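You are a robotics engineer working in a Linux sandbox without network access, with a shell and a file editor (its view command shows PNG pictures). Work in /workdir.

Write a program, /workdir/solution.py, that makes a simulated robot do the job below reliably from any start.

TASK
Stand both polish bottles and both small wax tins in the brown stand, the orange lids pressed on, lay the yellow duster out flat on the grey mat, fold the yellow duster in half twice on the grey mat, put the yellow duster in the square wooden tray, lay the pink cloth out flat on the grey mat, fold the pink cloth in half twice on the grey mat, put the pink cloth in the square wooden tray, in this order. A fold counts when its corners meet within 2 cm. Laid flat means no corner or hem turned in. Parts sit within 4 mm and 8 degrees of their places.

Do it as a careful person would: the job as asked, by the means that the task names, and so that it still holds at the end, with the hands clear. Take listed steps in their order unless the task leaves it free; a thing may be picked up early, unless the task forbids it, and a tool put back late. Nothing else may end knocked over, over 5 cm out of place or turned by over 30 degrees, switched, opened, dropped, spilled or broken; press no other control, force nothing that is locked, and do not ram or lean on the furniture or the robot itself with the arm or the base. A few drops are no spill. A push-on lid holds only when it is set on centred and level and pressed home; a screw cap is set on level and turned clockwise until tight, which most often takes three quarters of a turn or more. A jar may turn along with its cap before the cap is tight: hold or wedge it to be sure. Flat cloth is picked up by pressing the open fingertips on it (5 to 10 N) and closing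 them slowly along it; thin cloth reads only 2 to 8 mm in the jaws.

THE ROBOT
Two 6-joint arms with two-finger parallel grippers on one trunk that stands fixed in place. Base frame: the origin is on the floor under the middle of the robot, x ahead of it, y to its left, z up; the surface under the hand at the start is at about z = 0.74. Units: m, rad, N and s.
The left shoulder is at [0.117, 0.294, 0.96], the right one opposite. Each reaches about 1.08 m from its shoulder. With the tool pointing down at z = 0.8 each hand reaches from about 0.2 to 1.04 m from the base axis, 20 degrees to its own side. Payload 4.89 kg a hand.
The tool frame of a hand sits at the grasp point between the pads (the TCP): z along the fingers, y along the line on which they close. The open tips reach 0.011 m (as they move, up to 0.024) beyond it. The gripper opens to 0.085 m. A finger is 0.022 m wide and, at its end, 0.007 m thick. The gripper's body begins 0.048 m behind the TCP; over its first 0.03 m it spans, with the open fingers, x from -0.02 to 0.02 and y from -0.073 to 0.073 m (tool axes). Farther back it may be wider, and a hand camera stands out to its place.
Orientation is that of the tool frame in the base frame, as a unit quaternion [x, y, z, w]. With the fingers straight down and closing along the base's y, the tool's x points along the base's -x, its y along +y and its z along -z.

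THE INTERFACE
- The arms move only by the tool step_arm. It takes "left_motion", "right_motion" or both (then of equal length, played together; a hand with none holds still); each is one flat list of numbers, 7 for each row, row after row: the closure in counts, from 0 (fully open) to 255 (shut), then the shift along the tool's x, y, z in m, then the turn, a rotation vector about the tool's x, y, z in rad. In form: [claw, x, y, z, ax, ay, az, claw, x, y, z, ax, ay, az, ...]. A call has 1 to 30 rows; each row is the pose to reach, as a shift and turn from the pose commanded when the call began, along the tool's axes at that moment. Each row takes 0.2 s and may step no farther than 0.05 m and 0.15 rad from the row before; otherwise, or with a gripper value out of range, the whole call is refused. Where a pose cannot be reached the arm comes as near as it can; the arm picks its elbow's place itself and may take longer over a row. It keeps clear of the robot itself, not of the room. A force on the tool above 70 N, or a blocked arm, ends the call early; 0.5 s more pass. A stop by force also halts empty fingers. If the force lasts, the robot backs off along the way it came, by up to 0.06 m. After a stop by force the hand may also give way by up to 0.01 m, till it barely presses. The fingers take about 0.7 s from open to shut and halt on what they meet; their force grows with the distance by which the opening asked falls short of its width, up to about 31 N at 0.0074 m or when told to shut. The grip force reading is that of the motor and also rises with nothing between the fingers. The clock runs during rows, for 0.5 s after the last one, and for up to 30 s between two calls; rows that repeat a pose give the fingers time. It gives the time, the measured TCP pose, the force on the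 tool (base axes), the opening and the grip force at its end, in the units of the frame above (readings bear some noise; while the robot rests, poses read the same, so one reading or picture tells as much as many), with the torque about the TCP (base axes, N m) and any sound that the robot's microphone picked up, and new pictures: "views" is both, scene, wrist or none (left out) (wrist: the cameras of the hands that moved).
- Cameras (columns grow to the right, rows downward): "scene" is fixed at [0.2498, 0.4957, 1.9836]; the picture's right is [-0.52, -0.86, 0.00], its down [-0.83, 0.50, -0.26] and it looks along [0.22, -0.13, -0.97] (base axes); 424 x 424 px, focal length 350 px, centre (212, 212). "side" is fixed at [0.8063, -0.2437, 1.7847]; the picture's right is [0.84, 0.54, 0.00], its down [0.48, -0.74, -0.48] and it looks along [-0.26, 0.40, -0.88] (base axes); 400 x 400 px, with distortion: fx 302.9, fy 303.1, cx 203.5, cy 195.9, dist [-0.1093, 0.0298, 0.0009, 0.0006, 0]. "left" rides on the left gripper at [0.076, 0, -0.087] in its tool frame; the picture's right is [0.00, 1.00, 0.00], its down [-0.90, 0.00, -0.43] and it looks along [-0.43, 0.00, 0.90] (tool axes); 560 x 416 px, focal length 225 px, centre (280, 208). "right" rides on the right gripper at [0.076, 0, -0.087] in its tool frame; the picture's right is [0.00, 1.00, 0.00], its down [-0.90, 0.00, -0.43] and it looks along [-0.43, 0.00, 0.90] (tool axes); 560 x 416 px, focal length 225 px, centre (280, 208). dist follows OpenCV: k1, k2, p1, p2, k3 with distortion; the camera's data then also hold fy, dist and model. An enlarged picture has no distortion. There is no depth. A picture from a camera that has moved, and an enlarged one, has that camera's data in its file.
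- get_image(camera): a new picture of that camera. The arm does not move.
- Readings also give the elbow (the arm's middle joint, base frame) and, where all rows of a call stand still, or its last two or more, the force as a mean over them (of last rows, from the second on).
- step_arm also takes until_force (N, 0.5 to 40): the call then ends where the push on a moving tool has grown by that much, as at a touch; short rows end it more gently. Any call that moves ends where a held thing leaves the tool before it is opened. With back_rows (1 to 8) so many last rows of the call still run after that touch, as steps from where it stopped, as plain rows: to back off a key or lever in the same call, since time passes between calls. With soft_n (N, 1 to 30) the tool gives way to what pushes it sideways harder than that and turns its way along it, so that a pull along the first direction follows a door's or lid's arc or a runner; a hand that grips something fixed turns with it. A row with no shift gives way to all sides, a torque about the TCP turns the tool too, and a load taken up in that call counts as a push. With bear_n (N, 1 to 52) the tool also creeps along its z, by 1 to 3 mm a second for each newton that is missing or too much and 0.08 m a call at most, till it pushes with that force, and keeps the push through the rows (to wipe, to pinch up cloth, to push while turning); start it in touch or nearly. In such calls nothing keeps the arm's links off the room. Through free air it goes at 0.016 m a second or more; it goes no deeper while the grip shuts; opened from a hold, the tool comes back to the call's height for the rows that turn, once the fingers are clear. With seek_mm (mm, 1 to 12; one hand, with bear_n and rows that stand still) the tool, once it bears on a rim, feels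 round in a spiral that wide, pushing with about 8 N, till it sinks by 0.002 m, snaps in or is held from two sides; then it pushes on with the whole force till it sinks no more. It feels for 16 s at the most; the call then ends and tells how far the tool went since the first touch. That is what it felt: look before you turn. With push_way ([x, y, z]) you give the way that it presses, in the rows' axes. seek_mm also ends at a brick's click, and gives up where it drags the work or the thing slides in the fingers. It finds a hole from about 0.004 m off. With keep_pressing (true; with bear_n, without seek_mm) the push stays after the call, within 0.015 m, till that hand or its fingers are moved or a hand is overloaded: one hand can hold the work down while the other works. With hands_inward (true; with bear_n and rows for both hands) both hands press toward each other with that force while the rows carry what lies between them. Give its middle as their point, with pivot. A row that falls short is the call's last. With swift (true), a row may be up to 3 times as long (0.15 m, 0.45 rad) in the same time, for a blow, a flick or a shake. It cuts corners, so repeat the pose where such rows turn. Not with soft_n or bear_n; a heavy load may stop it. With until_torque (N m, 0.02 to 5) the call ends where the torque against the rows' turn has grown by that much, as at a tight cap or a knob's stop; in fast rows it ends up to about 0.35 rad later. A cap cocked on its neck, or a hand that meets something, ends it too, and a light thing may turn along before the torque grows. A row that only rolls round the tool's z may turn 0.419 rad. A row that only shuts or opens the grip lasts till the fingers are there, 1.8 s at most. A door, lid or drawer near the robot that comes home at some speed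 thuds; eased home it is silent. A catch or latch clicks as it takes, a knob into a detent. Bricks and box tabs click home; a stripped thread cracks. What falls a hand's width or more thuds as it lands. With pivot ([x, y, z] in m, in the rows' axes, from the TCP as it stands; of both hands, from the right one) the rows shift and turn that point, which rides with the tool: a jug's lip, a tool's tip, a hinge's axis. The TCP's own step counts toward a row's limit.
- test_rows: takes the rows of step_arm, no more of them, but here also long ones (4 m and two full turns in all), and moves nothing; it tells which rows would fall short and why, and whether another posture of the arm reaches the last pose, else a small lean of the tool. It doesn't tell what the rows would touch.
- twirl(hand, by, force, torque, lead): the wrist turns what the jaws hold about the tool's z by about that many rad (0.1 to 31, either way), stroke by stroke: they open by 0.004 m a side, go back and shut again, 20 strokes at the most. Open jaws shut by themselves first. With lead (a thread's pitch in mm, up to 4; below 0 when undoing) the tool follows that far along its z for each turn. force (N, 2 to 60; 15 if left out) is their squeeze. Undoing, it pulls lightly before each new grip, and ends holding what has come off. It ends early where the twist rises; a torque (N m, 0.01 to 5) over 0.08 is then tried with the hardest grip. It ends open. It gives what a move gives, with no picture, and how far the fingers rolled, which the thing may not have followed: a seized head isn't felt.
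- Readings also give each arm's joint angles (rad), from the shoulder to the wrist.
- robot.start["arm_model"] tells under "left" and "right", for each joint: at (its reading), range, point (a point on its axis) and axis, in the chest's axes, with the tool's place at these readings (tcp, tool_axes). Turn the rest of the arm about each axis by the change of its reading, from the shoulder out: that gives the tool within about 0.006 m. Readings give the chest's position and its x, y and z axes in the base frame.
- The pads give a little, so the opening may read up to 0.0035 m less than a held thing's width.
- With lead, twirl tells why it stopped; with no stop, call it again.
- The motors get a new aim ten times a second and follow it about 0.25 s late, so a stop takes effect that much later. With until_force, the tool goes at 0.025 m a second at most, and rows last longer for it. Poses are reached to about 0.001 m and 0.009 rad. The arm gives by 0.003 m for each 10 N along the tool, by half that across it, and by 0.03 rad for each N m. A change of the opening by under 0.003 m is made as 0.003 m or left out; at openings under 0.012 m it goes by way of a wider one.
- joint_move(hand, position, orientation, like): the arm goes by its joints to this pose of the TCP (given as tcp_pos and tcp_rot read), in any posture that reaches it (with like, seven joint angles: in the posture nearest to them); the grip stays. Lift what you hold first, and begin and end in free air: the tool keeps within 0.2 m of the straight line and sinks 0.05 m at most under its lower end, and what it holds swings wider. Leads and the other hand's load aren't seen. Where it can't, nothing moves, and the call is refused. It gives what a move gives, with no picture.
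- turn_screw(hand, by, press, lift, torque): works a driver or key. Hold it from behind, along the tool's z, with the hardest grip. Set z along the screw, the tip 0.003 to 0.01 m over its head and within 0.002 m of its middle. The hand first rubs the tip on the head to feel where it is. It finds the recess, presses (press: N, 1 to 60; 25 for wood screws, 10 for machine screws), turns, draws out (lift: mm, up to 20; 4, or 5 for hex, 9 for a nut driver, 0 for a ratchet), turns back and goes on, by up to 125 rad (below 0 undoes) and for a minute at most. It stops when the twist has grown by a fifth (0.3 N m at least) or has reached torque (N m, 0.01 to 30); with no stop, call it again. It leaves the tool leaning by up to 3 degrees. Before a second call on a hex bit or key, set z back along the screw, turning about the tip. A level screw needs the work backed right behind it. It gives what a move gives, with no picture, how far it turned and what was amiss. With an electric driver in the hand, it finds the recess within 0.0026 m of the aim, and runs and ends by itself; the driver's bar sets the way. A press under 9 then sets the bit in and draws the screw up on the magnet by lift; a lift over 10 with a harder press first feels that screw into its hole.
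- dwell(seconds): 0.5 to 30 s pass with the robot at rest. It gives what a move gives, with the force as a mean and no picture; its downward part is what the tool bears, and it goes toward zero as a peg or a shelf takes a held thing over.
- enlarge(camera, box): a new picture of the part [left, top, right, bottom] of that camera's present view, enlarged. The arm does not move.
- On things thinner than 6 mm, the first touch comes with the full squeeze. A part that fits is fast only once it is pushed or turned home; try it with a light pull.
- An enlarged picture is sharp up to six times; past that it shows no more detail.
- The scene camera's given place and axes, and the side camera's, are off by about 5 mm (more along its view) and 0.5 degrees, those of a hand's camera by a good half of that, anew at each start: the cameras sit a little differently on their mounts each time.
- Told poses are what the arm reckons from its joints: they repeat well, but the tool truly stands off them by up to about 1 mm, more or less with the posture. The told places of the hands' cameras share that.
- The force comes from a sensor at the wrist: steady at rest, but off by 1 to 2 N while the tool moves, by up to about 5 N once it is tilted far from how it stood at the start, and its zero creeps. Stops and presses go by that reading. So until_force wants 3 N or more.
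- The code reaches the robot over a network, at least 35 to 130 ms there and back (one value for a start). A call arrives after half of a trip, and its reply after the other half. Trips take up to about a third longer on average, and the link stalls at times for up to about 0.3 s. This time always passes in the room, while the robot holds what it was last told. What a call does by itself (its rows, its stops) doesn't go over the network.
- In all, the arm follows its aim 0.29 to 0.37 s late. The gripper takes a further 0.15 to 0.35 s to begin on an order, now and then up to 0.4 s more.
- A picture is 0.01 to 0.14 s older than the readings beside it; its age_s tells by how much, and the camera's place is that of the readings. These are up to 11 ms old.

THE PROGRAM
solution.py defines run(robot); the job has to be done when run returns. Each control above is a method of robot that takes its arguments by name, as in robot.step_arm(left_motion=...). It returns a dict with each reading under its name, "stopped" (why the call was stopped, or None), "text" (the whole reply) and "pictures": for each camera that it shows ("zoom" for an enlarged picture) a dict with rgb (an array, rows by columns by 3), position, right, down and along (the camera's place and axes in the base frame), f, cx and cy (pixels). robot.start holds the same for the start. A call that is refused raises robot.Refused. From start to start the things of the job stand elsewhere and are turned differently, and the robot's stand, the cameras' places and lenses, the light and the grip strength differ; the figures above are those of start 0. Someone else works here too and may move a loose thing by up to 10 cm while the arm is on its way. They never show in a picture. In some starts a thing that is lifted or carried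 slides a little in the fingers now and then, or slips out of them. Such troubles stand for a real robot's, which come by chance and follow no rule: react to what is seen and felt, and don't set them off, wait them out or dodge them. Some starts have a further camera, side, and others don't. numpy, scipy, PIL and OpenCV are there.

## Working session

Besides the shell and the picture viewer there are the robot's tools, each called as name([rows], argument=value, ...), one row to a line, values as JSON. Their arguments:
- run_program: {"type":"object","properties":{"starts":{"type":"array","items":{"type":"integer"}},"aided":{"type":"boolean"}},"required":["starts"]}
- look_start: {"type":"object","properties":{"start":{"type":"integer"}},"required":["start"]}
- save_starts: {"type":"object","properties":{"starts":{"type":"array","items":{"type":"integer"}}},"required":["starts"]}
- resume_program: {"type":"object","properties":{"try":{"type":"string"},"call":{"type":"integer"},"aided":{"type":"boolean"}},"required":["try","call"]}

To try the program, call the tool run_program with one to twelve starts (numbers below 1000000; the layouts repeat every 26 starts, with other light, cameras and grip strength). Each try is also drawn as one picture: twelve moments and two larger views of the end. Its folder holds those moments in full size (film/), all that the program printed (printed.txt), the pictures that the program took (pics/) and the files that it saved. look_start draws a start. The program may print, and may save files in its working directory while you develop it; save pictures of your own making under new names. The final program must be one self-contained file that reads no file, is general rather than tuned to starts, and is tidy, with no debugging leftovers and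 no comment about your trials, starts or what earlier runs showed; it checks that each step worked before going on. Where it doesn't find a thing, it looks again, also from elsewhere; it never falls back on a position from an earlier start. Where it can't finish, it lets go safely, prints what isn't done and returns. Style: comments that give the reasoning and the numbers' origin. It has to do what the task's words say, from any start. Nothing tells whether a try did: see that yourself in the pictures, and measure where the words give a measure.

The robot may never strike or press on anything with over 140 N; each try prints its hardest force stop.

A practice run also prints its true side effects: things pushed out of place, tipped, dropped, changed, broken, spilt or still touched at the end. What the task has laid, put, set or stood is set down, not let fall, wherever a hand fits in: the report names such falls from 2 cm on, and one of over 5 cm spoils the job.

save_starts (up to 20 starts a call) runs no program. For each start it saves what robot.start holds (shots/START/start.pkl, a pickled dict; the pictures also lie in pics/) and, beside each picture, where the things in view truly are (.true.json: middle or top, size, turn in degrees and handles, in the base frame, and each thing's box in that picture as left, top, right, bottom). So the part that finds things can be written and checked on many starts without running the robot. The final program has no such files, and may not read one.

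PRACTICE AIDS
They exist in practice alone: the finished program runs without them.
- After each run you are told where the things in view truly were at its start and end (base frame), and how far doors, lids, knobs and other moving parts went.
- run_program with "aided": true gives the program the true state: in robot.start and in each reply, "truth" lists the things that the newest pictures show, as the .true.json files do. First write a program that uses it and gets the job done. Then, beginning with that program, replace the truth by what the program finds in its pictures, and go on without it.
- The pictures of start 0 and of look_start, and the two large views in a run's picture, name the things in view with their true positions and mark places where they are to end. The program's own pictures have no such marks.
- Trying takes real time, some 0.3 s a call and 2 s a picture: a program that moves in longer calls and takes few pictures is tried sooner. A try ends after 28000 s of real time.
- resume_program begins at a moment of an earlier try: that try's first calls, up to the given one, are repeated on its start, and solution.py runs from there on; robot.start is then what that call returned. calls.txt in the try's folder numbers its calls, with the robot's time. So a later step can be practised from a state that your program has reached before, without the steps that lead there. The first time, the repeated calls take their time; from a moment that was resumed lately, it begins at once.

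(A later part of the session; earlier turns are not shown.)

```bash
cd /workdir; ls; cat dev.sh build.sh; tail -30 solution.py; wc -l solution.py src/*
```

```text
__pycache__
build.sh
dev.sh
exp
log.txt
old
over_p00.pkl
pics
runs
shots
solution.py
src
start0
tmp
#!/bin/bash
# ./dev.sh "noparts=1, limit=1800"
cd /workdir; echo "V.update($1)" > tmp/v.py; ./build.sh tmp/v.py
#!/bin/bash
# ./build.sh exp/x.py : dev build with that main;  ./build.sh dev : real main with logs;  ./build.sh final
cd /workdir
case "$1" in
 final) cat src/*.py | grep -v '# dev$' | python3 -c "
import sys,re
s=sys.stdin.read(); s=re.sub(r'\n{4,}','\n\n\n',s); print(s.rstrip())" > solution.py ;;
 dev) cat src/*.py > solution.py ;;
 *) cat src/*.py "$@" > solution.py ;;
esac
python3 -m py_compile solution.py && cp solution.py tmp/sol.py
        pickle.dump((rig.mount, rig.grey, rig.mat), open('rig.pkl', 'wb'))  # dev
        tray = Tray(rig)
        tray.find()
    except Trouble as trouble:
        print('Nothing is done:', trouble)
        return
    parts = Parts(rig, tray)
    try:
        if V.get('noparts'): rig.boxes['parts'] = (np.r_[rig.mat + [-0.32, -0.6], 0], np.r_[rig.mat + [-0.04, -0.275], 0.83]); parts.stand = rig.mat + [-0.015, -0.411]; raise Trouble('skipped')  # dev
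        parts.run()
    except Trouble as trouble:
        print('Not done:', trouble)
        note('PARTSFAILED', trouble)  # dev
    note('parts done', rig.state['time'], time.time() - _T0)  # dev
    along = way(np.pi / 2) if parts.along is None else parts.along
    rig.keep_clear_of('stand', parts.stand, along, STAND_HALF, SEAT[LID] + LID.height)
    rig.keep_clear_of('bottles', parts.stand - 0.07 * along, along, (0.045, 0.012), SEAT[BOTTLE] + BOTTLE.height - 0.006)
    for fabric, share in ((YELLOW, 0.55), (PINK, 1.0)):     # of the time that is left
        note('CLOTH', fabric.name)  # dev
        try:
            Cloth(rig, hands, tray, fabric).run(time.time() + share * (deadline - time.time()), deadline)
            tray.level += 0.012     # four layers as they lie
            note('DONE')  # dev
        except Trouble as trouble:
            print('Not done:', trouble)
            note('FAILED', trouble)  # dev
    with suppress(Trouble):
        rig.travel({hand: rig.park(hand) for hand in HANDS}, JAW)
    note('end', rig.state['time'], time.time() - _T0)  # dev
V.update(limit=4000, haste=0.0, retake=1)
  2493 solution.py
    74 src/00_head.py
   172 src/10_arms.py
   186 src/20_camera.py
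   276 src/30_rig.py
   339 src/40_parts.py
   326 src/50_scan.py
   326 src/55_hands.py
   747 src/60_cloth.py
    46 src/90_run.py
  4985 total
```

```bash
cd /workdir; sed -n 1,380p src/60_cloth.py
```

```text
# ---------------------------------------------------------------------------------------------
# The tray
# ---------------------------------------------------------------------------------------------
TRAY_HALF = np.array([0.125, 0.1225])
TRAY_FLOOR, TRAY_RIM = TABLE_Z + 0.007, TABLE_Z + 0.035


class Tray:
    def __init__(self, rig):
        self.rig = rig
        self.middle, self.along = rig.mat + [0.18, -0.4], None      # where to look first
        self.level = TRAY_FLOOR     # on which the next cloth comes to lie

    def find(self):
        rig = self.rig
        for shift in ((0, 0), (0, 0), (-0.12, 0), (0, 0.15), (0, 0), (0, 0)):
            centre = self.middle + shift
            rig.travel({LEFT: rig.park(LEFT), RIGHT: rig.vantage(RIGHT, centre, 0.42, heading(RIGHT, centre))}, JAW, hold=2)
            if self.seen_in(rig.look_at(RIGHT, centre, 0.24, TRAY_RIM), centre) and dist(self.middle, centre) < 0.05:
                return
        raise Trouble('the tray was not found')

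    def seen_in(self, view, near):
        """Takes the tray's place from its wooden rim in a view of the right hand, if it shows."""
        red, blue, _ = view.chroma(self.rig.grey[RIGHT])
        grid = Grid(near, 0.26, 0.002)
        found = find_box(grid, grid.draw(view, (red > 0.04) * (blue < -0.17) * view.free(), TRAY_RIM), TRAY_HALF, 0.007)
        if found:
            self.middle, self.along = found
            self.rig.keep_clear_of('tray', self.middle, self.along, TRAY_HALF, TRAY_RIM)
        return bool(found)

    def depth(self, points):
        """How far points lie within the tray's outer edge; below 0 outside it."""
        local = (np.asarray(points) - self.middle) @ np.array([self.along, across(self.along)]).T
        return (TRAY_HALF - np.abs(local)).min(axis=-1)

    @contextmanager
    def entered(self):
        """For moves that are laid out to pass over its rim."""
        self.rig.boxes.pop('tray')
        try:
            yield
        finally:
            self.rig.keep_clear_of('tray', self.middle, self.along, TRAY_HALF, TRAY_RIM)


# ---------------------------------------------------------------------------------------------
# One cloth, from its heap to the tray
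# ---------------------------------------------------------------------------------------------
HEAP, FLAT, STRIP, PACKET = range(4)
STAGES = ('not laid flat', 'not folded', 'folded only once', 'not in the tray')
INSET_GRIP = 0.014      # a finger is 22 mm wide, so this far from a corner it is wholly on the hem
BACKWARD = 1.1          # the fingers' lean on the way down at which a fold's layers come to lie even
SPARING = 0.048         # the jaws leave a lasting bend, which this far from a corner does not curl it


def doubt(excess, scale):
    """1 while a measure keeps within its limit, falling off as it exceeds it."""
    return float(np.exp(-(max(excess, 0) / scale) ** 2))


def harm(curl):
    """What a curled corner does to a fold if it ends on top: from 15 mm on, enough to spoil it."""
    return (max(curl - 0.007, 0) / 0.007) ** 2


def cleanness(scan, grip):
    """How likely the inner finger is to meet a single layer there, and the outer one bare ground."""
    def spots(runs):
        return np.array([grip.xy + s * grip.inward + t * across(grip.inward) for s in runs for t in (-0.009, 0, 0.009)])

    inner, outer = spots(np.linspace(-0.004, 0.024, 7)), spots((-0.024, -0.018))
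    on_cloth = scan.grid.read(scan.mask, inner)
    if on_cloth.mean() < 0.6:
        return 0.0
    low = doubt(np.percentile(scan.grid.read(scan.height, inner)[on_cloth], 85) - 0.006, 0.008)
    return (0.15 + 0.85 * low) * (1 - 0.7 * scan.grid.read(scan.mask, outer).mean())


def corner_grip(scan, corner, sense):
    """The best grip, with its worth, on the hem that runs on from a tip along the outline (sense 1)
    or against it. It goes near the tip only if the hem is covered or bent farther on."""
    arm = corner.arms[sense < 0]
    options = [(0.2, edge_grip(corner.xy + INSET_GRIP / np.tan(min(corner.angle, np.pi / 2) / 2) * arm, sense * across(arm)))]
    for run, liking in ((SPARING, 1.0), (0.7 * SPARING, 0.6)):
        index = (corner.index + sense * round(run / STEP)) % len(scan.outline)
        straight = doubt(0.6 - scan.inward[index] @ across(sense * arm), 0.2)
        options.append((liking * straight, edge_grip(scan.outline[index], scan.inward[index])))
    return max(((liking * (0.01 + cleanness(scan, grip)), grip) for liking, grip in options), key=lambda option: option[0])


def rank_pairs(scan, hung_from):
    """Pairs of grips for two hands, as (worth, grips, whether they span a whole hem, how far apart
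    the hands may get).

    Hung from two neighbouring corners the cloth falls flat. Hung from any fair length of one
    hem it shows the opposite hem with both its corners. Two tips at random only spread it a little.
    A hem lies lower than a fold; also, folds run toward the place that the cloth last hung from.
    """
    count = len(scan.outline)
    tips = {corner.index: corner for corner in scan.corners}
    spots = sorted(set(tips) | {i for i in range(0, count, 5) if all(abs(wrap(i - k, count)) > 7 for k in tips)})

    grips, clean = {}, {}
    for i, sense in itertools.product(spots, (1, -1)):
        grip = edge_grip(scan.outline[i], scan.inward[i])
        sparing = all(abs(wrap(i - k, count)) * STEP > 0.8 * SPARING for k, tip in tips.items() if tip.merit > 0.1)
        clean[i, sense], grips[i, sense] = (corner_grip(scan, tips[i], sense) if i in tips
                                            else (cleanness(scan, grip) * (1 if sparing else 0.2), grip))
    pairs = []
    for a, b in itertools.permutations(spots, 2):
        steps, span, apart = (b - a) % count, dist(*scan.outline[[a, b]]), dist(grips[a, 1].xy, grips[b, -1].xy)
        if apart < 0.09 or not 0.1 < span < LONG + 0.025 or steps > count / 2:
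            continue
        along = unit(scan.outline[b] - scan.outline[a])
        bow = (scan.stretch(a, steps) - scan.outline[a]) @ across(along)
        low = doubt(np.mean(scan.stretch(a, steps, scan.rim) > 0.0065) - 0.2, 0.3)
        ray = (scan.outline[a] + scan.outline[b]) / 2 - hung_from
        if np.linalg.norm(ray) > 0.15 and unit(ray) @ across(along) < -0.55:
            low = max(low, 0.6)
        # An outward bulge hides a corner; an inward one may be just a pleat in the hem.
        one_hem = low * doubt(-bow.min() - 0.012, 0.018) * doubt(bow.max() - 0.015, 0.03)
        merits = [tips[i].merit if i in tips else 0 for i in (a, b)]
        both = merits[0] * merits[1]
        between = any(c.merit > 0.4 and 0 < (c.index - a) % count < steps for c in scan.corners)
        whole = both * max(one_hem, 0.0 if between else 0.55)
        part = (1 - both) * max(one_hem, 0.25 * (a in tips and b in tips)) * (span + 0.1 * sum(merits))
        single = clean[a, 1] * clean[b, -1]
        taut = whole > 0.3 and span > SHORT - 0.014
        width = apart if taut else min(apart + (0.2 if whole > 0.3 else 0.08), LONG - max(span - apart, 2 * INSET_GRIP))
        pairs.append((whole * single ** 0.5 + part * single ** 0.2, (grips[a, 1], grips[b, -1]), whole > 0.3, max(width, apart)))
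    return pairs


class Cloth:
    def __init__(self, rig, hands, tray, fabric):
        self.rig, self.hands, self.tray, self.fabric = rig, hands, tray, fabric
        self.place = rig.mat + [-0.03, 0.42]    # where to look first: the bench left of the mat
        # Places for the flat, the halved and the quartered cloth that both arms reach with ease.
        self.site = self.near((0.55, 0), LONG / 2 + 0.04)
        self.strip_site = self.near((0.62, 0), (0.17, 0.11))
        self.packet_site = self.near((0.58, 0), 0.11)
        self.hung_from = self.place
        self.hangs_by_one = 0       # in a row
        self.missed = []            # grips that have failed on the cloth as it lies now
        self.dragged, self.ironed = [], []      # the flaws treated since it was last laid down
        self.repairs, self.slid = 0, False      # since then
        self.hangs_in_vain = 0      # of a cloth that lay open already
        self.open_rounds = 0        # spent on it in that state since the last fold
        # Directions from the folded cloth's middle, which turn along with it.
        self.open_sides = []        # for each fold, to the free hems
        self.curls = []             # to the corners of the strip's upper layer, with their curl
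        self.shifts = 0             # since it was last pinched
        self.apart = None           # how far apart its four corners seem to lie
        self.haste = 0.0            # by how much more a fold may be off, as time runs out
        self.stage = HEAP
        self.count = 0; V['name'] = fabric.name; self.truth = None  # dev

    def run(self, aim, deadline):
        """Each round looks at the cloth and takes it a stage on, or back to the start if it lies badly.

        Starting over takes some 15 rounds. So as the time aimed at draws near, by the pace so far,
        a poorer fold is let pass rather than none being finished.
        """
        began, setbacks = time.time(), 0    # setbacks in a row
        self.locate()
        for rounds in itertools.count(1):
            now = time.time()
            if now > deadline or setbacks >= 20:
                raise Trouble('the %s is %s' % (self.fabric.name, STAGES[self.stage]))
            self.haste = np.interp(rounds * (aim - now) / (now - began + 1), (16, 28, 50), (0.03, 0.005, 0))
            self.haste = V.get('haste', self.haste)  # dev
            try:
                if self.advance(self.scan()):
                    return
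                setbacks = 0
            except (Trouble, ValueError, IndexError, cv2.error) as trouble:     # an odd shape may defeat a measurement
                note('TROUBLE', trouble, '' if isinstance(trouble, Trouble) else __import__('traceback').format_exc())  # dev
                setbacks += 1
                if setbacks % 5 == 0:
                    self.stage = HEAP
                self.hands.let_go(self.site)

    def advance(self, scan):
        """Takes the step that the cloth's state calls for. True once it lies folded in the tray."""
        if self.tray.depth(scan.outline).max() > 0:
            if self.is_stowed(scan):
                if self.apart > 0.023:
                    print('The corners of the %s may be over 2 cm apart.' % self.fabric.name)
                return True
            self.take_out(scan)
        elif self.stage >= STRIP and self.is_packet(scan):
            self.stage = PACKET
            self.finish(scan)
        elif self.stage in (FLAT, STRIP) and self.open_sides and self.is_strip(scan):
            self.stage = STRIP
            self.fold_again(scan)
        elif self.is_flat(scan):
            self.fold_once(scan)
        elif self.open_sides and scan.area < 0.6 * SHORT * LONG:
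            self.unfold(scan)
        else:
            self.stage = HEAP
            self.flatten(scan)
        return False

    def near(self, wish, margin):
        """The place, that far inside the mat, which is nearest to the one wished for."""
        return np.clip(wish, self.rig.mat - MAT_HALF + margin, self.rig.mat + MAT_HALF - margin)

    # ----- seeing

    def locate(self):
        """Finds the cloth in a wide view, trying further places if it is not where it was left."""
        rig = self.rig
        bench = Grid(rig.mat + BENCH.mean(axis=0), (BENCH[1] - BENCH[0]) / 2 + [0.05, 0], 0.004)
        for centre in (self.place, rig.mat, rig.mat + [-0.1, 0.35], rig.mat + [0.1, 0.3], rig.mat + [0, -0.35]):
            hand = self.watcher(centre)
            rig.travel({hand: rig.vantage(hand, centre, 0.55, heading(hand, centre))}, JAW, hold=1)
            view = rig.look(hand)
            colour = bench.draw(view, self.fabric.colour(*view.chroma(rig.grey[hand])) * view.free(), MAT_Z + 0.01)
            if (colour > 0.5).sum() * bench.cell ** 2 > 0.006:      # a tight heap covers twice that
                self.place = bench.points()[largest_patch(colour > 0.5)[0]].mean(axis=0)
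                return
        raise Trouble('the %s was not found' % self.fabric.name)

    def watcher(self, xy):
        """The hand that looks at this place; the other one is sent out of the way."""
        hand, other = HANDS if xy[1] > self.rig.mat[1] - MAT_HALF[1] else HANDS[::-1]
        if dist(self.rig.pose(other)[:3], self.rig.park(other)[:3]) > 0.01:
            self.rig.travel({other: self.rig.park(other)}, JAW)
        return hand

    def frame(self, hand):
        """The middle and half the size of a box round the cloth, from where the hand stands."""
        view, grid = self.rig.look(hand), Grid(self.place, 0.36, 0.003)
        colour = grid.draw(view, self.fabric.colour(*view.chroma(self.rig.grey[hand])) * view.free(), MAT_Z + 0.005)
        outline = grid.xy(largest_patch((colour > 0.5) & self.rig.on_bench(grid.points(), 0.05))[1])
        return (outline.max(axis=0) + outline.min(axis=0)) / 2, np.ptp(outline, axis=0) / 2 + 0.025

    def views(self, hand):
        """Four views, a quarter of their height apart, give the heights to about a millimetre."""
        rig, views, half = self.rig, [], None
        for _ in range(3):
            rig.travel({hand: rig.vantage(hand, self.place, 0.5, 0.0, (0, min(0, rig.corner[1] - 0.3 - self.place[1]) - 0.07))}, JAW, hold=2)
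            centre, half = self.frame(hand)
            moved, self.place = dist(centre, self.place), centre
            if moved < 0.07:
                break
        height = np.clip(3.3 * half.max(), 0.36, 0.5)
        aside = min(0, rig.corner[1] - 0.3 - self.place[1])     # room for the arm by the wall
        farthest = rig.vantage(hand, self.place, height, 0.0, (0.12 * height, aside))
        for k, step in enumerate(0.14 * height * np.array([(-0.85, -1), (-1.85, 0), (-0.85, 1), (0, 0)])):
            goal = within_reach(hand, shifted(farthest, step))
            if rig.clearance({hand: goal}) > 0.005:
                if k or dist(goal[:3], rig.pose(hand)[:3]) > 0.03:
                    rig.travel({hand: goal}, JAW, hold=2)
                views.append(rig.look_at(hand, self.place, half + 0.01))
        if len(views) < 2:
            raise Trouble('no two views are to be had')
        return views, half

    def scan(self):
        for _ in range(3):
            with suppress(Trouble):
                hand = self.watcher(self.place)
                views, half = self.views(hand)
                floor = TRAY_FLOOR if self.tray.depth(self.place) > 0 else MAT_Z
                scan = Scan(views, self.rig.grey[hand], self.fabric, self.place, half + 0.025, floor)
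                # Cut off by the frame, it has been moved between the views.
                if np.all(np.abs(scan.outline - self.place) < half - 0.004) and scan.area > 0.006:
                    self.place = scan.middle
                    self.record(scan, hand)  # dev
                    return scan
                note('  badscan', half, np.abs(scan.outline - self.place).max(axis=0), scan.area)  # dev
            self.locate()
        raise Trouble('the %s could not be made out' % self.fabric.name)

    def record(self, scan, hand):  # dev
        rig = self.rig  # dev
        self.truth = t = next((t for t in rig.truth or [] if t['name'] == self.fabric.name), None)  # dev
        self.count += 1; V['tag'] = '%s%02d' % (self.fabric.name[0], self.count)  # dev
        pickle.dump(dict(views=[v.picture for v in scan.views], mount=rig.mount[hand], grey=rig.grey[hand], centre=scan.grid.origin + np.array(scan.grid.size) / 2000, half=np.array(scan.grid.size) / 2000, truth=t, name=self.fabric.name, mat=rig.mat, hung=self.hung_from, stage=self.stage, open_sides=self.open_sides, open_side=(self.open_sides or [None])[-1], floor=TRAY_FLOOR if self.tray.depth(self.place) > 0 else MAT_Z), open('scan_%s%02d.pkl' % (self.fabric.name[0], self.count), 'wb'))  # dev
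        self.errors = None  # dev
        if t:  # dev
            c = np.array(t['own_corners']); d = np.linalg.norm(c[:, None] - c, axis=2)  # dev
            self.errors = (min(max(d[0, 1], d[2, 3]), max(d[1, 2], d[0, 3])), d.max())  # dev
        note('scan', self.fabric.name[0], self.count, rig.state['time'], round(time.time() - _T0), 'area %.4f' % scan.area, t and 'open %.2f e1 %.0f e2 %.0f' % (t['lies_open'], self.errors[0] * 1000, self.errors[1] * 1000), [round(c.merit, 2) for c in scan.corners], t and t['own_corners'])  # dev
        self.show(scan)  # dev

    def show(self, scan, plan=None):  # dev
        cv2.imwrite('scan_%s%02d.png' % (self.fabric.name[0], self.count), scan.picture(self.truth, [(g.xy, g.inward * max(g.gap, 0.01) / 2) for g in (plan.grips.values() if plan else ())]))  # dev

    # ----- spreading

    def line(self, curve, pull, middle):
        """Where to let the cloth hang so that the middle of the hands' way comes near that place. All
        of it stays over the mat, so a cloth that slips out falls neither off the bench nor on the stand."""
        low, high = curve[:, 0].min(), curve[:, 0].max()
        slack = np.maximum(MAT_HALF - [0.05, 0.04] - (high - low) / 2 * np.abs(pull), 0)
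        return np.clip(middle, self.rig.mat - slack, self.rig.mat + slack) - (high + low) / 2 * pull

    def pinch(self, scan, plan):
        self.show(scan, plan)  # dev
        self.shifts = 0
        try:
            self.hands.pinch(plan)
        except Trouble:
            self.missed += [grip.xy for hand, grip in plan.grips.items()
                            if self.rig.opening[hand] > 0 or not grip.holds(self.rig.gap(hand))]
            raise
        self.missed = []

    def hang(self, scan, plan):
        self.pinch(scan, plan)
        self.dragged, self.ironed, self.repairs, self.slid, self.apart = [], [], 0, False, None
        self.turn_marks(plan.turn)
        self.hands.go(plan.up, 0.035)
        if len(plan.grips) == 2 and plan.widening() > 0.01:
            self.hands.stretch(plan)
        self.hands.go({hand: path[:3] for hand, path in plan.down.items()}, 0.015 if plan.fold else 0.03)
        self.hands.go({hand: path[3:] for hand, path in plan.down.items()}, 0.03)
        self.hands.release(plan)
        self.hung_from = np.mean([path[-1][:2] for path in plan.down.values()], axis=0)
        hung = np.mean([path[0][2] for path in plan.down.values()]) - MAT_Z - 0.025
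        self.place = self.hung_from - (hung / 2 - 0.015) * plan.pull
        self.open_sides = [*self.open_sides, -plan.pull] if plan.fold else []

    def turn_marks(self, angle):
        self.open_sides = [turned(side, angle) for side in self.open_sides]
        self.curls = [(turned(side, angle), curl) for side, curl in self.curls]

    def misses(self, grip):
        return sum(dist(grip.xy, xy) < 0.027 for xy in self.missed)

    def fresh(self, grip):
        """A factor against grips that have just failed, with some chance in it."""
        return 0.4 ** self.misses(grip) * np.exp(0.1 * self.hands.chance.normal())

    def adapted(self, grip, doubled=False):
        """An edge grip misses where a lower layer sticks out, so the next try goes deeper. Of a
        cloth that lies doubled it must take one layer alone, unless that keeps failing."""
        return replace(grip, xy=grip.xy + 0.011 * (self.misses(grip) % 3) * grip.inward,
                       most=FOUR_LAYERS if doubled and len(self.missed) < 4 else JAW)

    def hangs_by_two(self, grips, length, width):
        """The longer the drag, the surer is the lowest hem to unroll."""
        for order, k, drag in itertools.product((grips, grips[::-1]), range(4), (0.10, 0.05)):
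            pull, curve = way(k * np.pi / 2), lay_curve(length, drag)
            line = self.line(curve, pull, self.site - (drag + BLADE) / 2 * pull)
            for handicap, plan in self.hands.hangs(dict(zip(HANDS, order)), curve, width, line, pull):
                yield handicap + 8 * (0.10 - drag), plan

    def spread(self, scan):
        """Hangs the cloth from the most promising pair of places, or else from one, and lays it down."""
        on_mat = np.all(np.abs(scan.middle - self.rig.mat) < MAT_HALF)
        pairs = [(worth * self.fresh(a) * self.fresh(b), a, b, whole, width)
                 for worth, (a, b), whole, width in (rank_pairs(scan, self.hung_from) if on_mat else ())]
        tried = []
        for worth, a, b, whole, width in sorted(pairs, key=lambda pair: -pair[0]):
            if worth < 0.11 / (1 + self.hangs_by_one) or len(tried) > 7:
                break
            if any(dist(a.xy, c.xy) + dist(b.xy, d.xy) < 0.03 for c, d in tried):
                continue
            tried.append((a, b))
            span = dist(a.xy, b.xy)  # dev
            # Laid down with its other face up, the cloth has the held hem turned over. That is
            # worth it only now and then, to bring a stubborn fold from below to the top.
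            lead = (a.inward + b.inward) * (1 if self.hangs_in_vain % 3 == 2 else -1)
            grips = [self.adapted(grip, whole and scan.area < 0.56 * SHORT * LONG) for grip in (a, b)]
            plan = self.hands.easiest(
                (handicap + 1.5 * (not plan.leads(lead)), plan)
                for handicap, plan in self.hangs_by_two(grips, LONG - BLADE if whole else 0.33, width))
            if plan:
                note('PAIR', round(worth, 2), whole, round(span, 2), round(width, 2), 'insets', [round(1000 * min(dist(g.xy - 0.011 * g.inward, c.xy) for c in scan.corners)) for g in (a, b) if scan.corners], plan.pull.round(), 'flip' if plan.leads(a.inward + b.inward) else 'plain', round(dist(plan.down[LEFT][0][:2], plan.down[LEFT][-1][:2]), 2))  # dev
                self.hang(scan, plan)
                self.hangs_by_one = 0
```

```bash
cd /workdir; sed -n 380,760p src/60_cloth.py
```

```text
                self.hangs_by_one = 0
                return
        if tried and dist(scan.middle, self.site) > 0.05 and not self.slid:
            self.slid = True
            note('NUDGE', (self.site - scan.middle).round(3))  # dev
            if self.slide(scan, self.site - scan.middle):
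                return
        self.spread_by_one(scan, self.single_grips(scan))

    def single_grips(self, scan):
        """Grips by the outline's tips, best first: hung from a corner the cloth shows the opposite one.
        The tip farthest from where it last hung is a corner. Pinches from above come last."""
        options = []
        for corner, sense in itertools.product(scan.corners, (1, -1)):
            clean, grip = corner_grip(scan, corner, sense)
            far = dist(corner.xy, self.hung_from)
            options.append(((0.2 + corner.merit) * (0.2 + clean) * (0.1 + far) ** 2 * self.fresh(grip), self.adapted(grip)))
        tips = [grip for _, grip in sorted(options, key=lambda option: -option[0])]
        spot = scan.middle + 0.012 * self.hands.chance.normal(size=2)
        if tips and len(self.missed) < 2:
            spot = tips[0].xy + 0.03 * unit(scan.middle - tips[0].xy)
        from_above = [Grip(spot, way(k * np.pi / 4), 0.05, 9) for k in range(4)]
        # A tight heap only slides away from a finger at its edge.
        tight = scan.area < 0.25 * SHORT * LONG
        return from_above + tips if (len(self.missed) % 3 < 2) == tight else tips + from_above

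    def spread_by_one(self, scan, grips):
        """One hand draws the cloth across the mat, best from right to left: that leaves its lowest
        corner lying bare where both hands can reach it."""
        curve = lay_curve(0.39, 0.03)
        for grip in grips:
            plan = self.hands.easiest(
                (handicap + 0.4 * (pull[1] < 0) + 1.5 * plan.leads(grip.inward) * (grip.gap < 0.05), plan)
                for hand in HANDS for pull in (way(np.pi / 2), way(-np.pi / 2))
                for handicap, plan in self.hands.hangs({hand: grip}, curve, 0, self.line(curve, pull, self.site - 0.03 * pull), pull))
            if plan:
                note('ONE', list(plan.starts), plan.pull.round(), grip.gap, round(plan.turn, 1), plan.leads(grip.inward))  # dev
                self.hang(scan, plan)
                self.hangs_by_one += 1
                return
        raise Trouble('no grip on the %s is within reach' % self.fabric.name)

    # ----- making it quite flat

    def on_mat(self, points, margin=0.0):
        return bool(np.all(np.abs(points - self.rig.mat) < MAT_HALF - margin))

    def flaws(self, sheet):
        """A corner that stays short whatever is done to it is only bent or drawn askew, so the
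        limits widen by a millimetre with each round from the fourth on."""
        return sheet.flaws(self.ironed, np.clip(0.001 * (self.open_rounds - 3), 0, 0.012) + min(self.haste / 4, 0.004))

    def is_flat(self, scan):
        return scan.area > (0.95 - 0.001 * min(self.open_rounds, 20)) * SHORT * LONG and not self.flaws(Sheet(scan))

    def flatten(self, scan):
        """A crease outlasts hanging, so a cloth that is open but for its rim is mended where it lies.
        From above, a part turned under looks much like one turned over: each gets both cures."""
        sheet = Sheet(scan)
        if all(flaw.among(self.ironed) for flaw in self.flaws(sheet)):
            sheet = Sheet(scan, self.ironed)
        flaws = self.flaws(sheet)
        self.open_rounds += scan.area > 0.9 * SHORT * LONG
        note('  flaws', round(sheet.beyond, 3), [(round(f.depth, 3), round(np.degrees(bearing(-f.inward)))) for f in flaws])  # dev
        if scan.area > 0.76 * SHORT * LONG and sheet.beyond < 0.015 and flaws and flaws[0].depth < 0.085:
            self.repairs += 1
            if self.repairs < 8 and (self.draw_out(scan, flaws) or self.iron(sheet, flaws)):
                return
            self.hangs_in_vain += 1
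        self.spread(scan)

    def slide(self, scan, shift):
        """Slides the cloth by shift, with the fingers just behind its leading edge. False if out of reach."""
        ahead = (scan.outline - scan.middle) @ unit(shift)
        off_line = np.abs((scan.outline - scan.middle) @ across(unit(shift)))
        spot = scan.middle + (ahead[off_line < 0.02].max() - 0.05) * unit(shift)
        plan = self.hands.easiest(option for k in range(4)
                                  for option in self.hands.slides(Grip(spot, way(k * np.pi / 4), 0.03, 4), shift))
        if plan:
            self.show(scan, plan)  # dev
            self.hands.drag(plan)
            self.place, self.hung_from = self.place + shift, self.hung_from + shift
        return bool(plan)

    def draw_out(self, scan, flaws):
        """Slides the cloth away from its flaws: what is turned under stays behind and unrolls,
        at half the pace of the cloth."""
        open_flaws = [flaw for flaw in flaws if not flaw.among(self.dragged)]
        best = (0.008, None)
        for angle, run in itertools.product(np.arange(16) * np.pi / 8, (0.05, 0.07, 0.09, 0.12)):
            shift = run * way(angle)
            gain = sum(np.clip(shift @ flaw.inward / 2 - 0.008, 0, flaw.depth + 0.008) * (way(angle) @ flaw.inward)
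                       for flaw in open_flaws)
            gain -= 0.3 * sum(np.clip(-shift @ flaw.inward / 2, 0, flaw.depth) for flaw in flaws)
            gain -= 0.04 * dist(scan.middle + shift, self.site) + 0.006 * (not self.on_mat(scan.outline + shift, 0.005))
            if gain > best[0] and self.on_mat(scan.outline[(scan.inward @ shift) < -0.3 * run] + shift, -0.012):
                best = (gain, shift)
        if best[1] is None:
            return False
        note('DRAG', best[1].round(3), round(best[0], 3))  # dev
        self.dragged += [flaw for flaw in open_flaws if best[1] @ flaw.inward > 0.03]
        return self.slide(scan, best[1])

    def iron(self, sheet, flaws):
        """Lays back each flap from above; the pinning finger comes down 24 mm inside its free edge."""
        done = []
        for flaw in [flaw for flaw in flaws if not flaw.among(self.ironed)][:5]:
            pin, gap = flaw.depth + np.clip(flaw.depth, 0.018, 0.04) + 0.024, 0.013
            grip = Grip(sheet.clip(flaw.xy + (pin - gap / 2) * flaw.inward, 0.016), flaw.inward, gap, 5, tilt=0.08)
            plan = self.hands.easiest(self.hands.slides(grip, -(min(pin, JAW - 0.002) - gap) / 2 * flaw.inward))
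            if plan:
                note('IRON', round(flaw.depth, 3), round(np.degrees(bearing(-flaw.inward))), list(plan.starts))  # dev
                self.marks = getattr(self, 'marks', []) + list(plan.grips.values())  # dev
                self.hands.iron(plan)
                done.append(flaw)
        self.show(sheet.scan, Plan(dict(enumerate(getattr(self, 'marks', []))), 0, 0, 0, 0)); self.marks = []  # dev
        self.ironed += done
        return bool(done)

    def bring_near(self, scan):
        """Slides the cloth to the site, well on the mat and within reach of both hands."""
        note('NUDGE', (self.site - scan.middle).round(3))  # dev
        if dist(scan.middle, self.site) < 0.015 or not self.slide(scan, self.site - scan.middle):
            self.spread(scan)

    # ----- folding

    def is_strip(self, scan):
        """Halved, the cloth is 157 mm wide at both ends, and 293 mm long. An offset of its layers
        adds half of itself to the width, and all of itself to the length."""
        free, leeway = scan.side(self.open_sides[0]), self.haste / 2
        note('  strip', round(scan.hems[free].length, 3), [round(scan.breadth(free, end), 3) for end in scan.hems[free].ends], [round(dist(scan.tips[k].xy, scan.hems[k].ends[0]), 3) for k in (free, free - 3)])  # dev
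        return (0.45 < scan.area / (SHORT * LONG) < 0.56
                and 0.275 < scan.hems[free].length < 0.302 + self.fabric.fringe + leeway
                and all(abs(scan.breadth(free, end) - 0.157) < 0.008 + leeway for end in scan.hems[free].ends)
                and all(dist(scan.tips[k].xy, scan.hems[k].ends[0]) < 0.017 + leeway for k in (free, free - 3)))

    def is_packet(self, scan):
        return len(self.open_sides) == 2 and 0.21 < scan.area / (SHORT * LONG) < 0.3

    def misfit(self, scan):
        """An estimate, good to some 5 mm, of how far apart the quartered cloth's corners lie.

        The top layer's corner and the outermost edges can be seen. What one layer has too much of,
        its other half lacks: from the folds the two add up to 312 mm across the first fold, and
        across the second to 288 mm for the inner layer and 281 mm for the outer one, which goes
        round it. A tip that stands above the rest is propped up by a curled corner under it.
        """
        first, second = (scan.side(side) for side in self.open_sides)
        k = first if (first - second) % 4 == 1 else second
        top = scan.top_corner(k)
        width, length = (scan.breadth(side, scan.hems[k].ends[0]) for side in (first, second))
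        top_width, top_length = (scan.hems[side - 2].depth(top) - scan.fabric.fringe / 2 for side in (first, second))
        spread = np.hypot(length - min(top_length, 0.281 - top_length, 0.288 - length), 0.6 * (width - min(top_width, 0.312 - width)))
        raised_by = max(scan.tips[k].height - np.median(scan.height[scan.mask]), 0)
        note('  misfit', [round(x * 1000) for x in (length, top_length, width, top_width, raised_by)], round(1000 * (spread + raised_by) + 2), 'haste', round(self.haste * 1000))  # dev
        return spread + raised_by + 0.002

    def may_stay(self, scan, limit):
        """Whether the quartered cloth is good enough to go on with.

        One look may mistake an edge, so each is averaged with those before it. Corners that meet
        within 2 cm then read up to 28 mm. Only beyond that is it worth starting over, since all
        handling leaves creases that make the next folds less exact.
        """
        misfit = self.misfit(scan)
        self.apart = misfit if self.apart is None else (self.apart + misfit) / 2
        return self.apart < limit + self.haste

    def is_stowed(self, scan):
        """Taking the second cloth out again might disturb the first, so it is given more leeway."""
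        if V.get('retake') and self.fabric is PINK and self.stage == PACKET: V['retake'] = 0; self.may_stay(scan, 0); note('FORCED'); return False  # dev
        return (self.stage == PACKET and self.is_packet(scan) and self.tray.depth(scan.outline).min() > 0.002
                and self.may_stay(scan, 0.031 if self.tray.level == TRAY_FLOOR else 0.034))

    def halving(self, grips, length, wish, handicap):
        """The best way to hang the cloth by pleats on its middle line, so that its halves of this
        length hang level, and to lay it down on the mat, if possible at the place wished for.

        Bent from hanging to lying, each layer would gain 6 mm on the one below. Fingers that point
        backward bend it the other way first, which makes up for that, but takes much room.
        """
        width, curve = dist(*(grip.xy for grip in grips)), lay_curve(length, 0.1)

        def options(tip):
            for pull in way(np.array([0, 2, 3, 4, 6]) * np.pi / 4).T:
                margin = (LONG / 4 + 0.015) * np.abs(pull) + (width / 2 + 0.035) * np.abs(across(pull))
                sites = {tuple(self.near(wish + shift, margin)) for shift in itertools.product((-0.1, -0.05, 0, 0.05), (0, 0.08))}
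                for site, order in itertools.product(sorted(sites), (grips, grips[::-1])):
                    line = self.line(curve, pull, site + (length / 2 - 0.13) * pull)
                    for more, plan in self.hands.hangs(dict(zip(HANDS, order)), curve, width, line, pull, tip):
                        yield more + 3 * dist(site, wish) + 0.5 * max(pull[0], 0) + handicap(plan), plan

        return next(filter(None, (self.hands.easiest(options(tip)) for tip in (BACKWARD, 0.95, 0.7, 0.0))), None)

    def fold_once(self, scan):
        """Both hands pinch up the middles of the long hems, which leaves the wider strip. It is best
        laid down sideways, since the second fold needs it lying lengthwise.

        The half that leads comes to lie below. The other one's corners will be the outer ones,
        where a curl does harm: the far corner ends on top, and the near one may get tucked under.
        """
        k = int(scan.hems[1].length + scan.hems[3].length > scan.hems[0].length + scan.hems[2].length)
        grips = [Grip(hem.at(hem.length / 2) + INSET_GRIP * hem.inward, hem.along, 0.046, pleat=PLEAT) for hem in scan.hems[k::2]]
        curls = [(tip.xy - scan.middle, tip.curl) for tip in scan.tips]

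        def handicap(plan):
            near, far = (curl for _, curl in sorted((turned(side, plan.turn)[0], curl) for side, curl in curls if not plan.leads(side)))
            least = harm(min(near, far))
            return (2 * least + (max(near, 0.004) + max(far, 0.004)) / 0.004
                    + (min(harm(far) - least, 1) if abs(plan.pull[0]) < 0.1 else 1.5))

        plan = self.on_mat(scan.outline, 0.004) and self.halving(grips, LONG / 2 - 0.018, self.strip_site, handicap)
        if not plan or (dist(scan.middle, self.site) > 0.06 and max(np.hypot(*q[4:]) for q in plan.starts.values()) > 0.3):
            return self.bring_near(scan)
        self.stage, self.open_sides, self.open_rounds = FLAT, [], 0
        self.curls = [(side, curl) for side, curl in curls if not plan.leads(side)]
        note('FOLD1', 'tip', plan.tip, 'curls', [round(c * 1000) for _, c in curls], 'upper', [round(c * 1000) for _, c in self.curls], plan.pull.round(2), round(plan.turn, 2), [q[4:].round(2) for q in plan.starts.values()])  # dev
        self.hang(scan, plan)

    def fold_again(self, scan):
        """The same across the strip, with the hands abreast: only so is there room for them 10 cm apart.

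        A pleat of two layers that is crushed squeezes the inner one out by 2 to 3 cm. So this one is
        gathered in two strokes, till its crown stands above the pads, which are 38 mm long.
        """
        free = scan.side(self.open_sides[0])
        grips = [Grip(hem.at(hem.length / 2) + inset * hem.inward, hem.along, 0.08, least=FOUR_LAYERS, hump=0.05)
                 for hem, inset in ((scan.hems[free], 0.02), (scan.hems[free - 2], 0.028))]
        length = (scan.hems[free].length - grips[0].gap - grips[0].hump) / 2
        least = min(harm(curl) for _, curl in self.curls)

        def plan_at(site, turn):
            """The fold as it would be with the strip put there, and by how much it could be bettered."""
            def on_top(plan):
                return min((plan.leads(turned(side, turn)), harm(curl)) for side, curl in self.curls)[1] - least

            moved = [replace(grip, xy=site + turned(grip.xy - scan.middle, turn), inward=turned(grip.inward, turn)) for grip in grips]
            plan = self.halving(moved, length, self.packet_site, lambda plan: 2 * on_top(plan))
            return plan, min(on_top(plan), 1.5) + 8 * (BACKWARD - plan.tip) if plan else np.inf

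        plan, excess = plan_at(scan.middle, 0.0)
        if excess > 0.5 and (self.shifts < 2 or not plan):
            lengthwise = wrap(np.pi / 2 - bearing(scan.hems[free].inward), np.pi)
            turns = sorted((lengthwise, lengthwise - np.pi * np.sign(lengthwise)), key=lambda turn: 0.15 * abs(turn) + max(
                (turned(side, turn)[0], harm(curl)) for side, curl in self.curls)[1])
            sites = [self.near(self.strip_site + step, (0.16, 0.09)) for step in ((0, -0.02), (-0.04, -0.02), (0.04, -0.02), (0, 0.05))]
            others = []
            for turn, site in itertools.product(turns, sites[self.shifts % 4:] + sites[:self.shifts % 4]):
                others.append((plan_at(site, turn)[1], site, turn))
                if others[-1][0] < 0.2 and self.place_anew(scan, site, turn):
                    return
            if any(self.place_anew(scan, site, turn) for other, site, turn in sorted(others, key=lambda option: option[0])
                   if other < excess - 0.3):
                return
        if not plan:
            raise Trouble('no second fold is within reach')
        note('FOLD2', 'tip', plan.tip, 'excess', round(excess, 1), plan.pull.round(2), round(plan.turn, 2), [q[4:].round(2) for q in plan.starts.values()])  # dev
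        self.hang(scan, plan)
        self.place += grips[0].hump * plan.pull

    def place_anew(self, scan, goal, turn):
        """Turns and slides the folded cloth under two fingertips; its layers cling and go as one.
        False if that is out of reach."""
        plan = self.hands.easiest(option for k in range(8) for option in self.hands.slides(
            Grip(scan.middle, way(k * np.pi / 8), 0.07, 5), goal - scan.middle, turn))
        if plan:
            note('SHIFT', list(plan.starts), (goal - scan.middle).round(3), round(turn, 2))  # dev
            self.show(scan, plan)  # dev
            self.shifts += 1
            self.hands.drag(plan)
            self.place = goal
            self.turn_marks(turn)
        return bool(plan)

    # ----- putting it away

    def finish(self, scan):
        """If its corners meet, the quartered cloth is slid before the tray and drawn in over the rim,
        which pulls its layers taut. Hung up and laid down again, they would shift."""
        if len(self.missed) > 2 or self.shifts > 6 or not self.may_stay(scan, 0.04 if self.apart is None else 0.028):
            return self.unfold(scan)
        tray = self.tray
        tray.find()
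        ridge = scan.hems[scan.side(-self.open_sides[1])]
        pull = max(way(bearing(tray.along) + np.arange(4) * np.pi / 2).T, key=lambda axis: -axis[1])
        # At the end of the arms' reach the cloth keeps to the tray's near side.
        stretch = min(dist(SHOULDER[hand][:2], tray.middle - 0.2 * pull) for hand in HANDS) - 0.9
        lane = tray.middle - np.clip(stretch, 0, 0.018) * across(pull)
        start = self.near(tray.middle - 0.27 * pull - np.clip(stretch, 0, 0.04) * across(pull), 0.095)
        turn = wrap(bearing(pull) - bearing(-ridge.inward))
        ahead, aside = turned(start - scan.middle, -bearing(pull))
        if abs(turn) < 0.15 and abs(ahead) < 0.05 and abs(aside) < 0.02 and self.on_mat(scan.outline, -0.01):
            note('STOW')  # dev
            self.stow(scan, ridge, lane, pull, turn)
        elif not self.place_anew(scan, start, turn):
            raise Trouble('the folded %s is out of reach' % self.fabric.name)

    def stow(self, scan, ridge, lane, pull, turn):
        """Draws the cloth by its second fold. Pinched 27 mm deep, that stands up in the jaws with all
        four layers: 8 mm less catches the outer layer alone, 8 mm more bunches them. Where the outer
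        layer bulges over the 8 mm of the four, the inner fold lies deeper within it.

        The fingertips pass 17 mm over the rim. The first cloth is drawn on till the open fingers
        are 8 mm short of the far wall. The second is laid down as soon as it is in, so that it is
        not dragged over the first.
        """
        middle = ridge.at(ridge.length / 2)
        bulge = scan.grid.read(scan.height, middle + np.linspace(0.028, 0.056, 8)[:, None] * ridge.inward).mean() - 0.008
        depth = 0.027 + np.clip(0.7 * bulge, 0, 0.0045) + 0.003 * len(self.missed)
        note('  depth', round(depth, 4))  # dev
        grip = edge_grip(middle, ridge.inward, depth, tilt=-0.08, least=FOUR_LAYERS)
        high, low = TRAY_RIM + 0.017, self.tray.level + RELEASE_Z
        if self.tray.level == TRAY_FLOOR:
            curve = [(-0.14, high), (0, high), (0.05, high - 0.005), (0.078, low)]
        else:
            curve = [(-0.14, high), (-0.09, high + 0.005), (-0.03, high + 0.03), (0.01, high + 0.025), (0.045, low)]

        def options():
            for hand in HANDS:
                for start in self.hands.pinch_poses(hand, grip):
                    path = [pose(lane + run * pull, z, start[3] + turn) for run, z in curve]
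                    yield 0, Plan({hand: grip}, {hand: start}, {hand: path[:-1]}, {hand: path[-1:]}, pull, turn)

        with self.tray.entered():
            plan = self.hands.easiest(options())
            if not plan:
                raise Trouble('the way to the tray is out of reach')
            self.pinch(scan, plan)
            self.turn_marks(turn)
            self.hands.go(plan.up, 0.012)
            self.place = self.hung_from = self.tray.middle
            self.hands.go(plan.down, 0.005, until_force=6)
            self.hands.release(plan)

    # ----- starting over

    def unfold(self, scan):
        """Takes a strip by the hem of its upper layer. Anything else is pinched from above, which
        catches the uppermost layer alone if it is done well away from the edges."""
        self.stage = HEAP
        free = scan.hems[scan.side(self.open_sides[0])]
        note('UNFOLD', round(free.length, 3))  # dev
        grips = [self.adapted(edge_grip(free.at(run), free.inward, BLADE + 0.005), True) for run in (SPARING, free.length - SPARING)]
        plan = free.length > 0.25 and len(self.missed) < 4 and self.hands.easiest(
            (handicap + 1.5 * plan.leads(free.inward), plan)
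            for handicap, plan in self.hangs_by_two(grips, LONG - BLADE, dist(grips[0].xy, grips[1].xy)))
        if plan:
            return self.hang(scan, plan)
        corner = scan.outline[np.argmax(scan.outline @ (sum(self.open_sides) + 0.1 * self.hands.chance.normal(size=2)))]
        self.spread_by_one(scan, self.top_grips(corner + 0.08 * unit(scan.middle - corner), scan.middle) + self.single_grips(scan))

    def top_grips(self, spot, middle):
        """Light pinches from above; firmer after each miss."""
        return [Grip(spot, turned(unit(middle - spot), angle), 0.05, min(5 + len(self.missed), 9))
                for angle in np.array([0, 1, -1, 2]) * np.pi / 4]

    def take_out(self, scan):
        """Brings the cloth back from the tray or its rim, by a pinch that keeps 45 mm off the rim."""
        self.stage = HEAP
        note('TAKEOUT')  # dev
        self.tray.find()
        inside = cv2.erode(scan.mask.astype(np.uint8), np.ones((25, 25), np.uint8)) > 0
        spots = scan.grid.points()[inside if inside.any() else scan.mask]
        aim = scan.middle + 0.02 * sum(self.open_sides) + 0.008 * self.hands.chance.normal(size=2)
        spot = spots[np.argmin(np.linalg.norm(spots - aim, axis=1) + 20 * np.maximum(0.045 - np.abs(self.tray.depth(spots) - 0.004), 0))]
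        with self.tray.entered():
            self.spread_by_one(scan, self.top_grips(spot, scan.middle))
```

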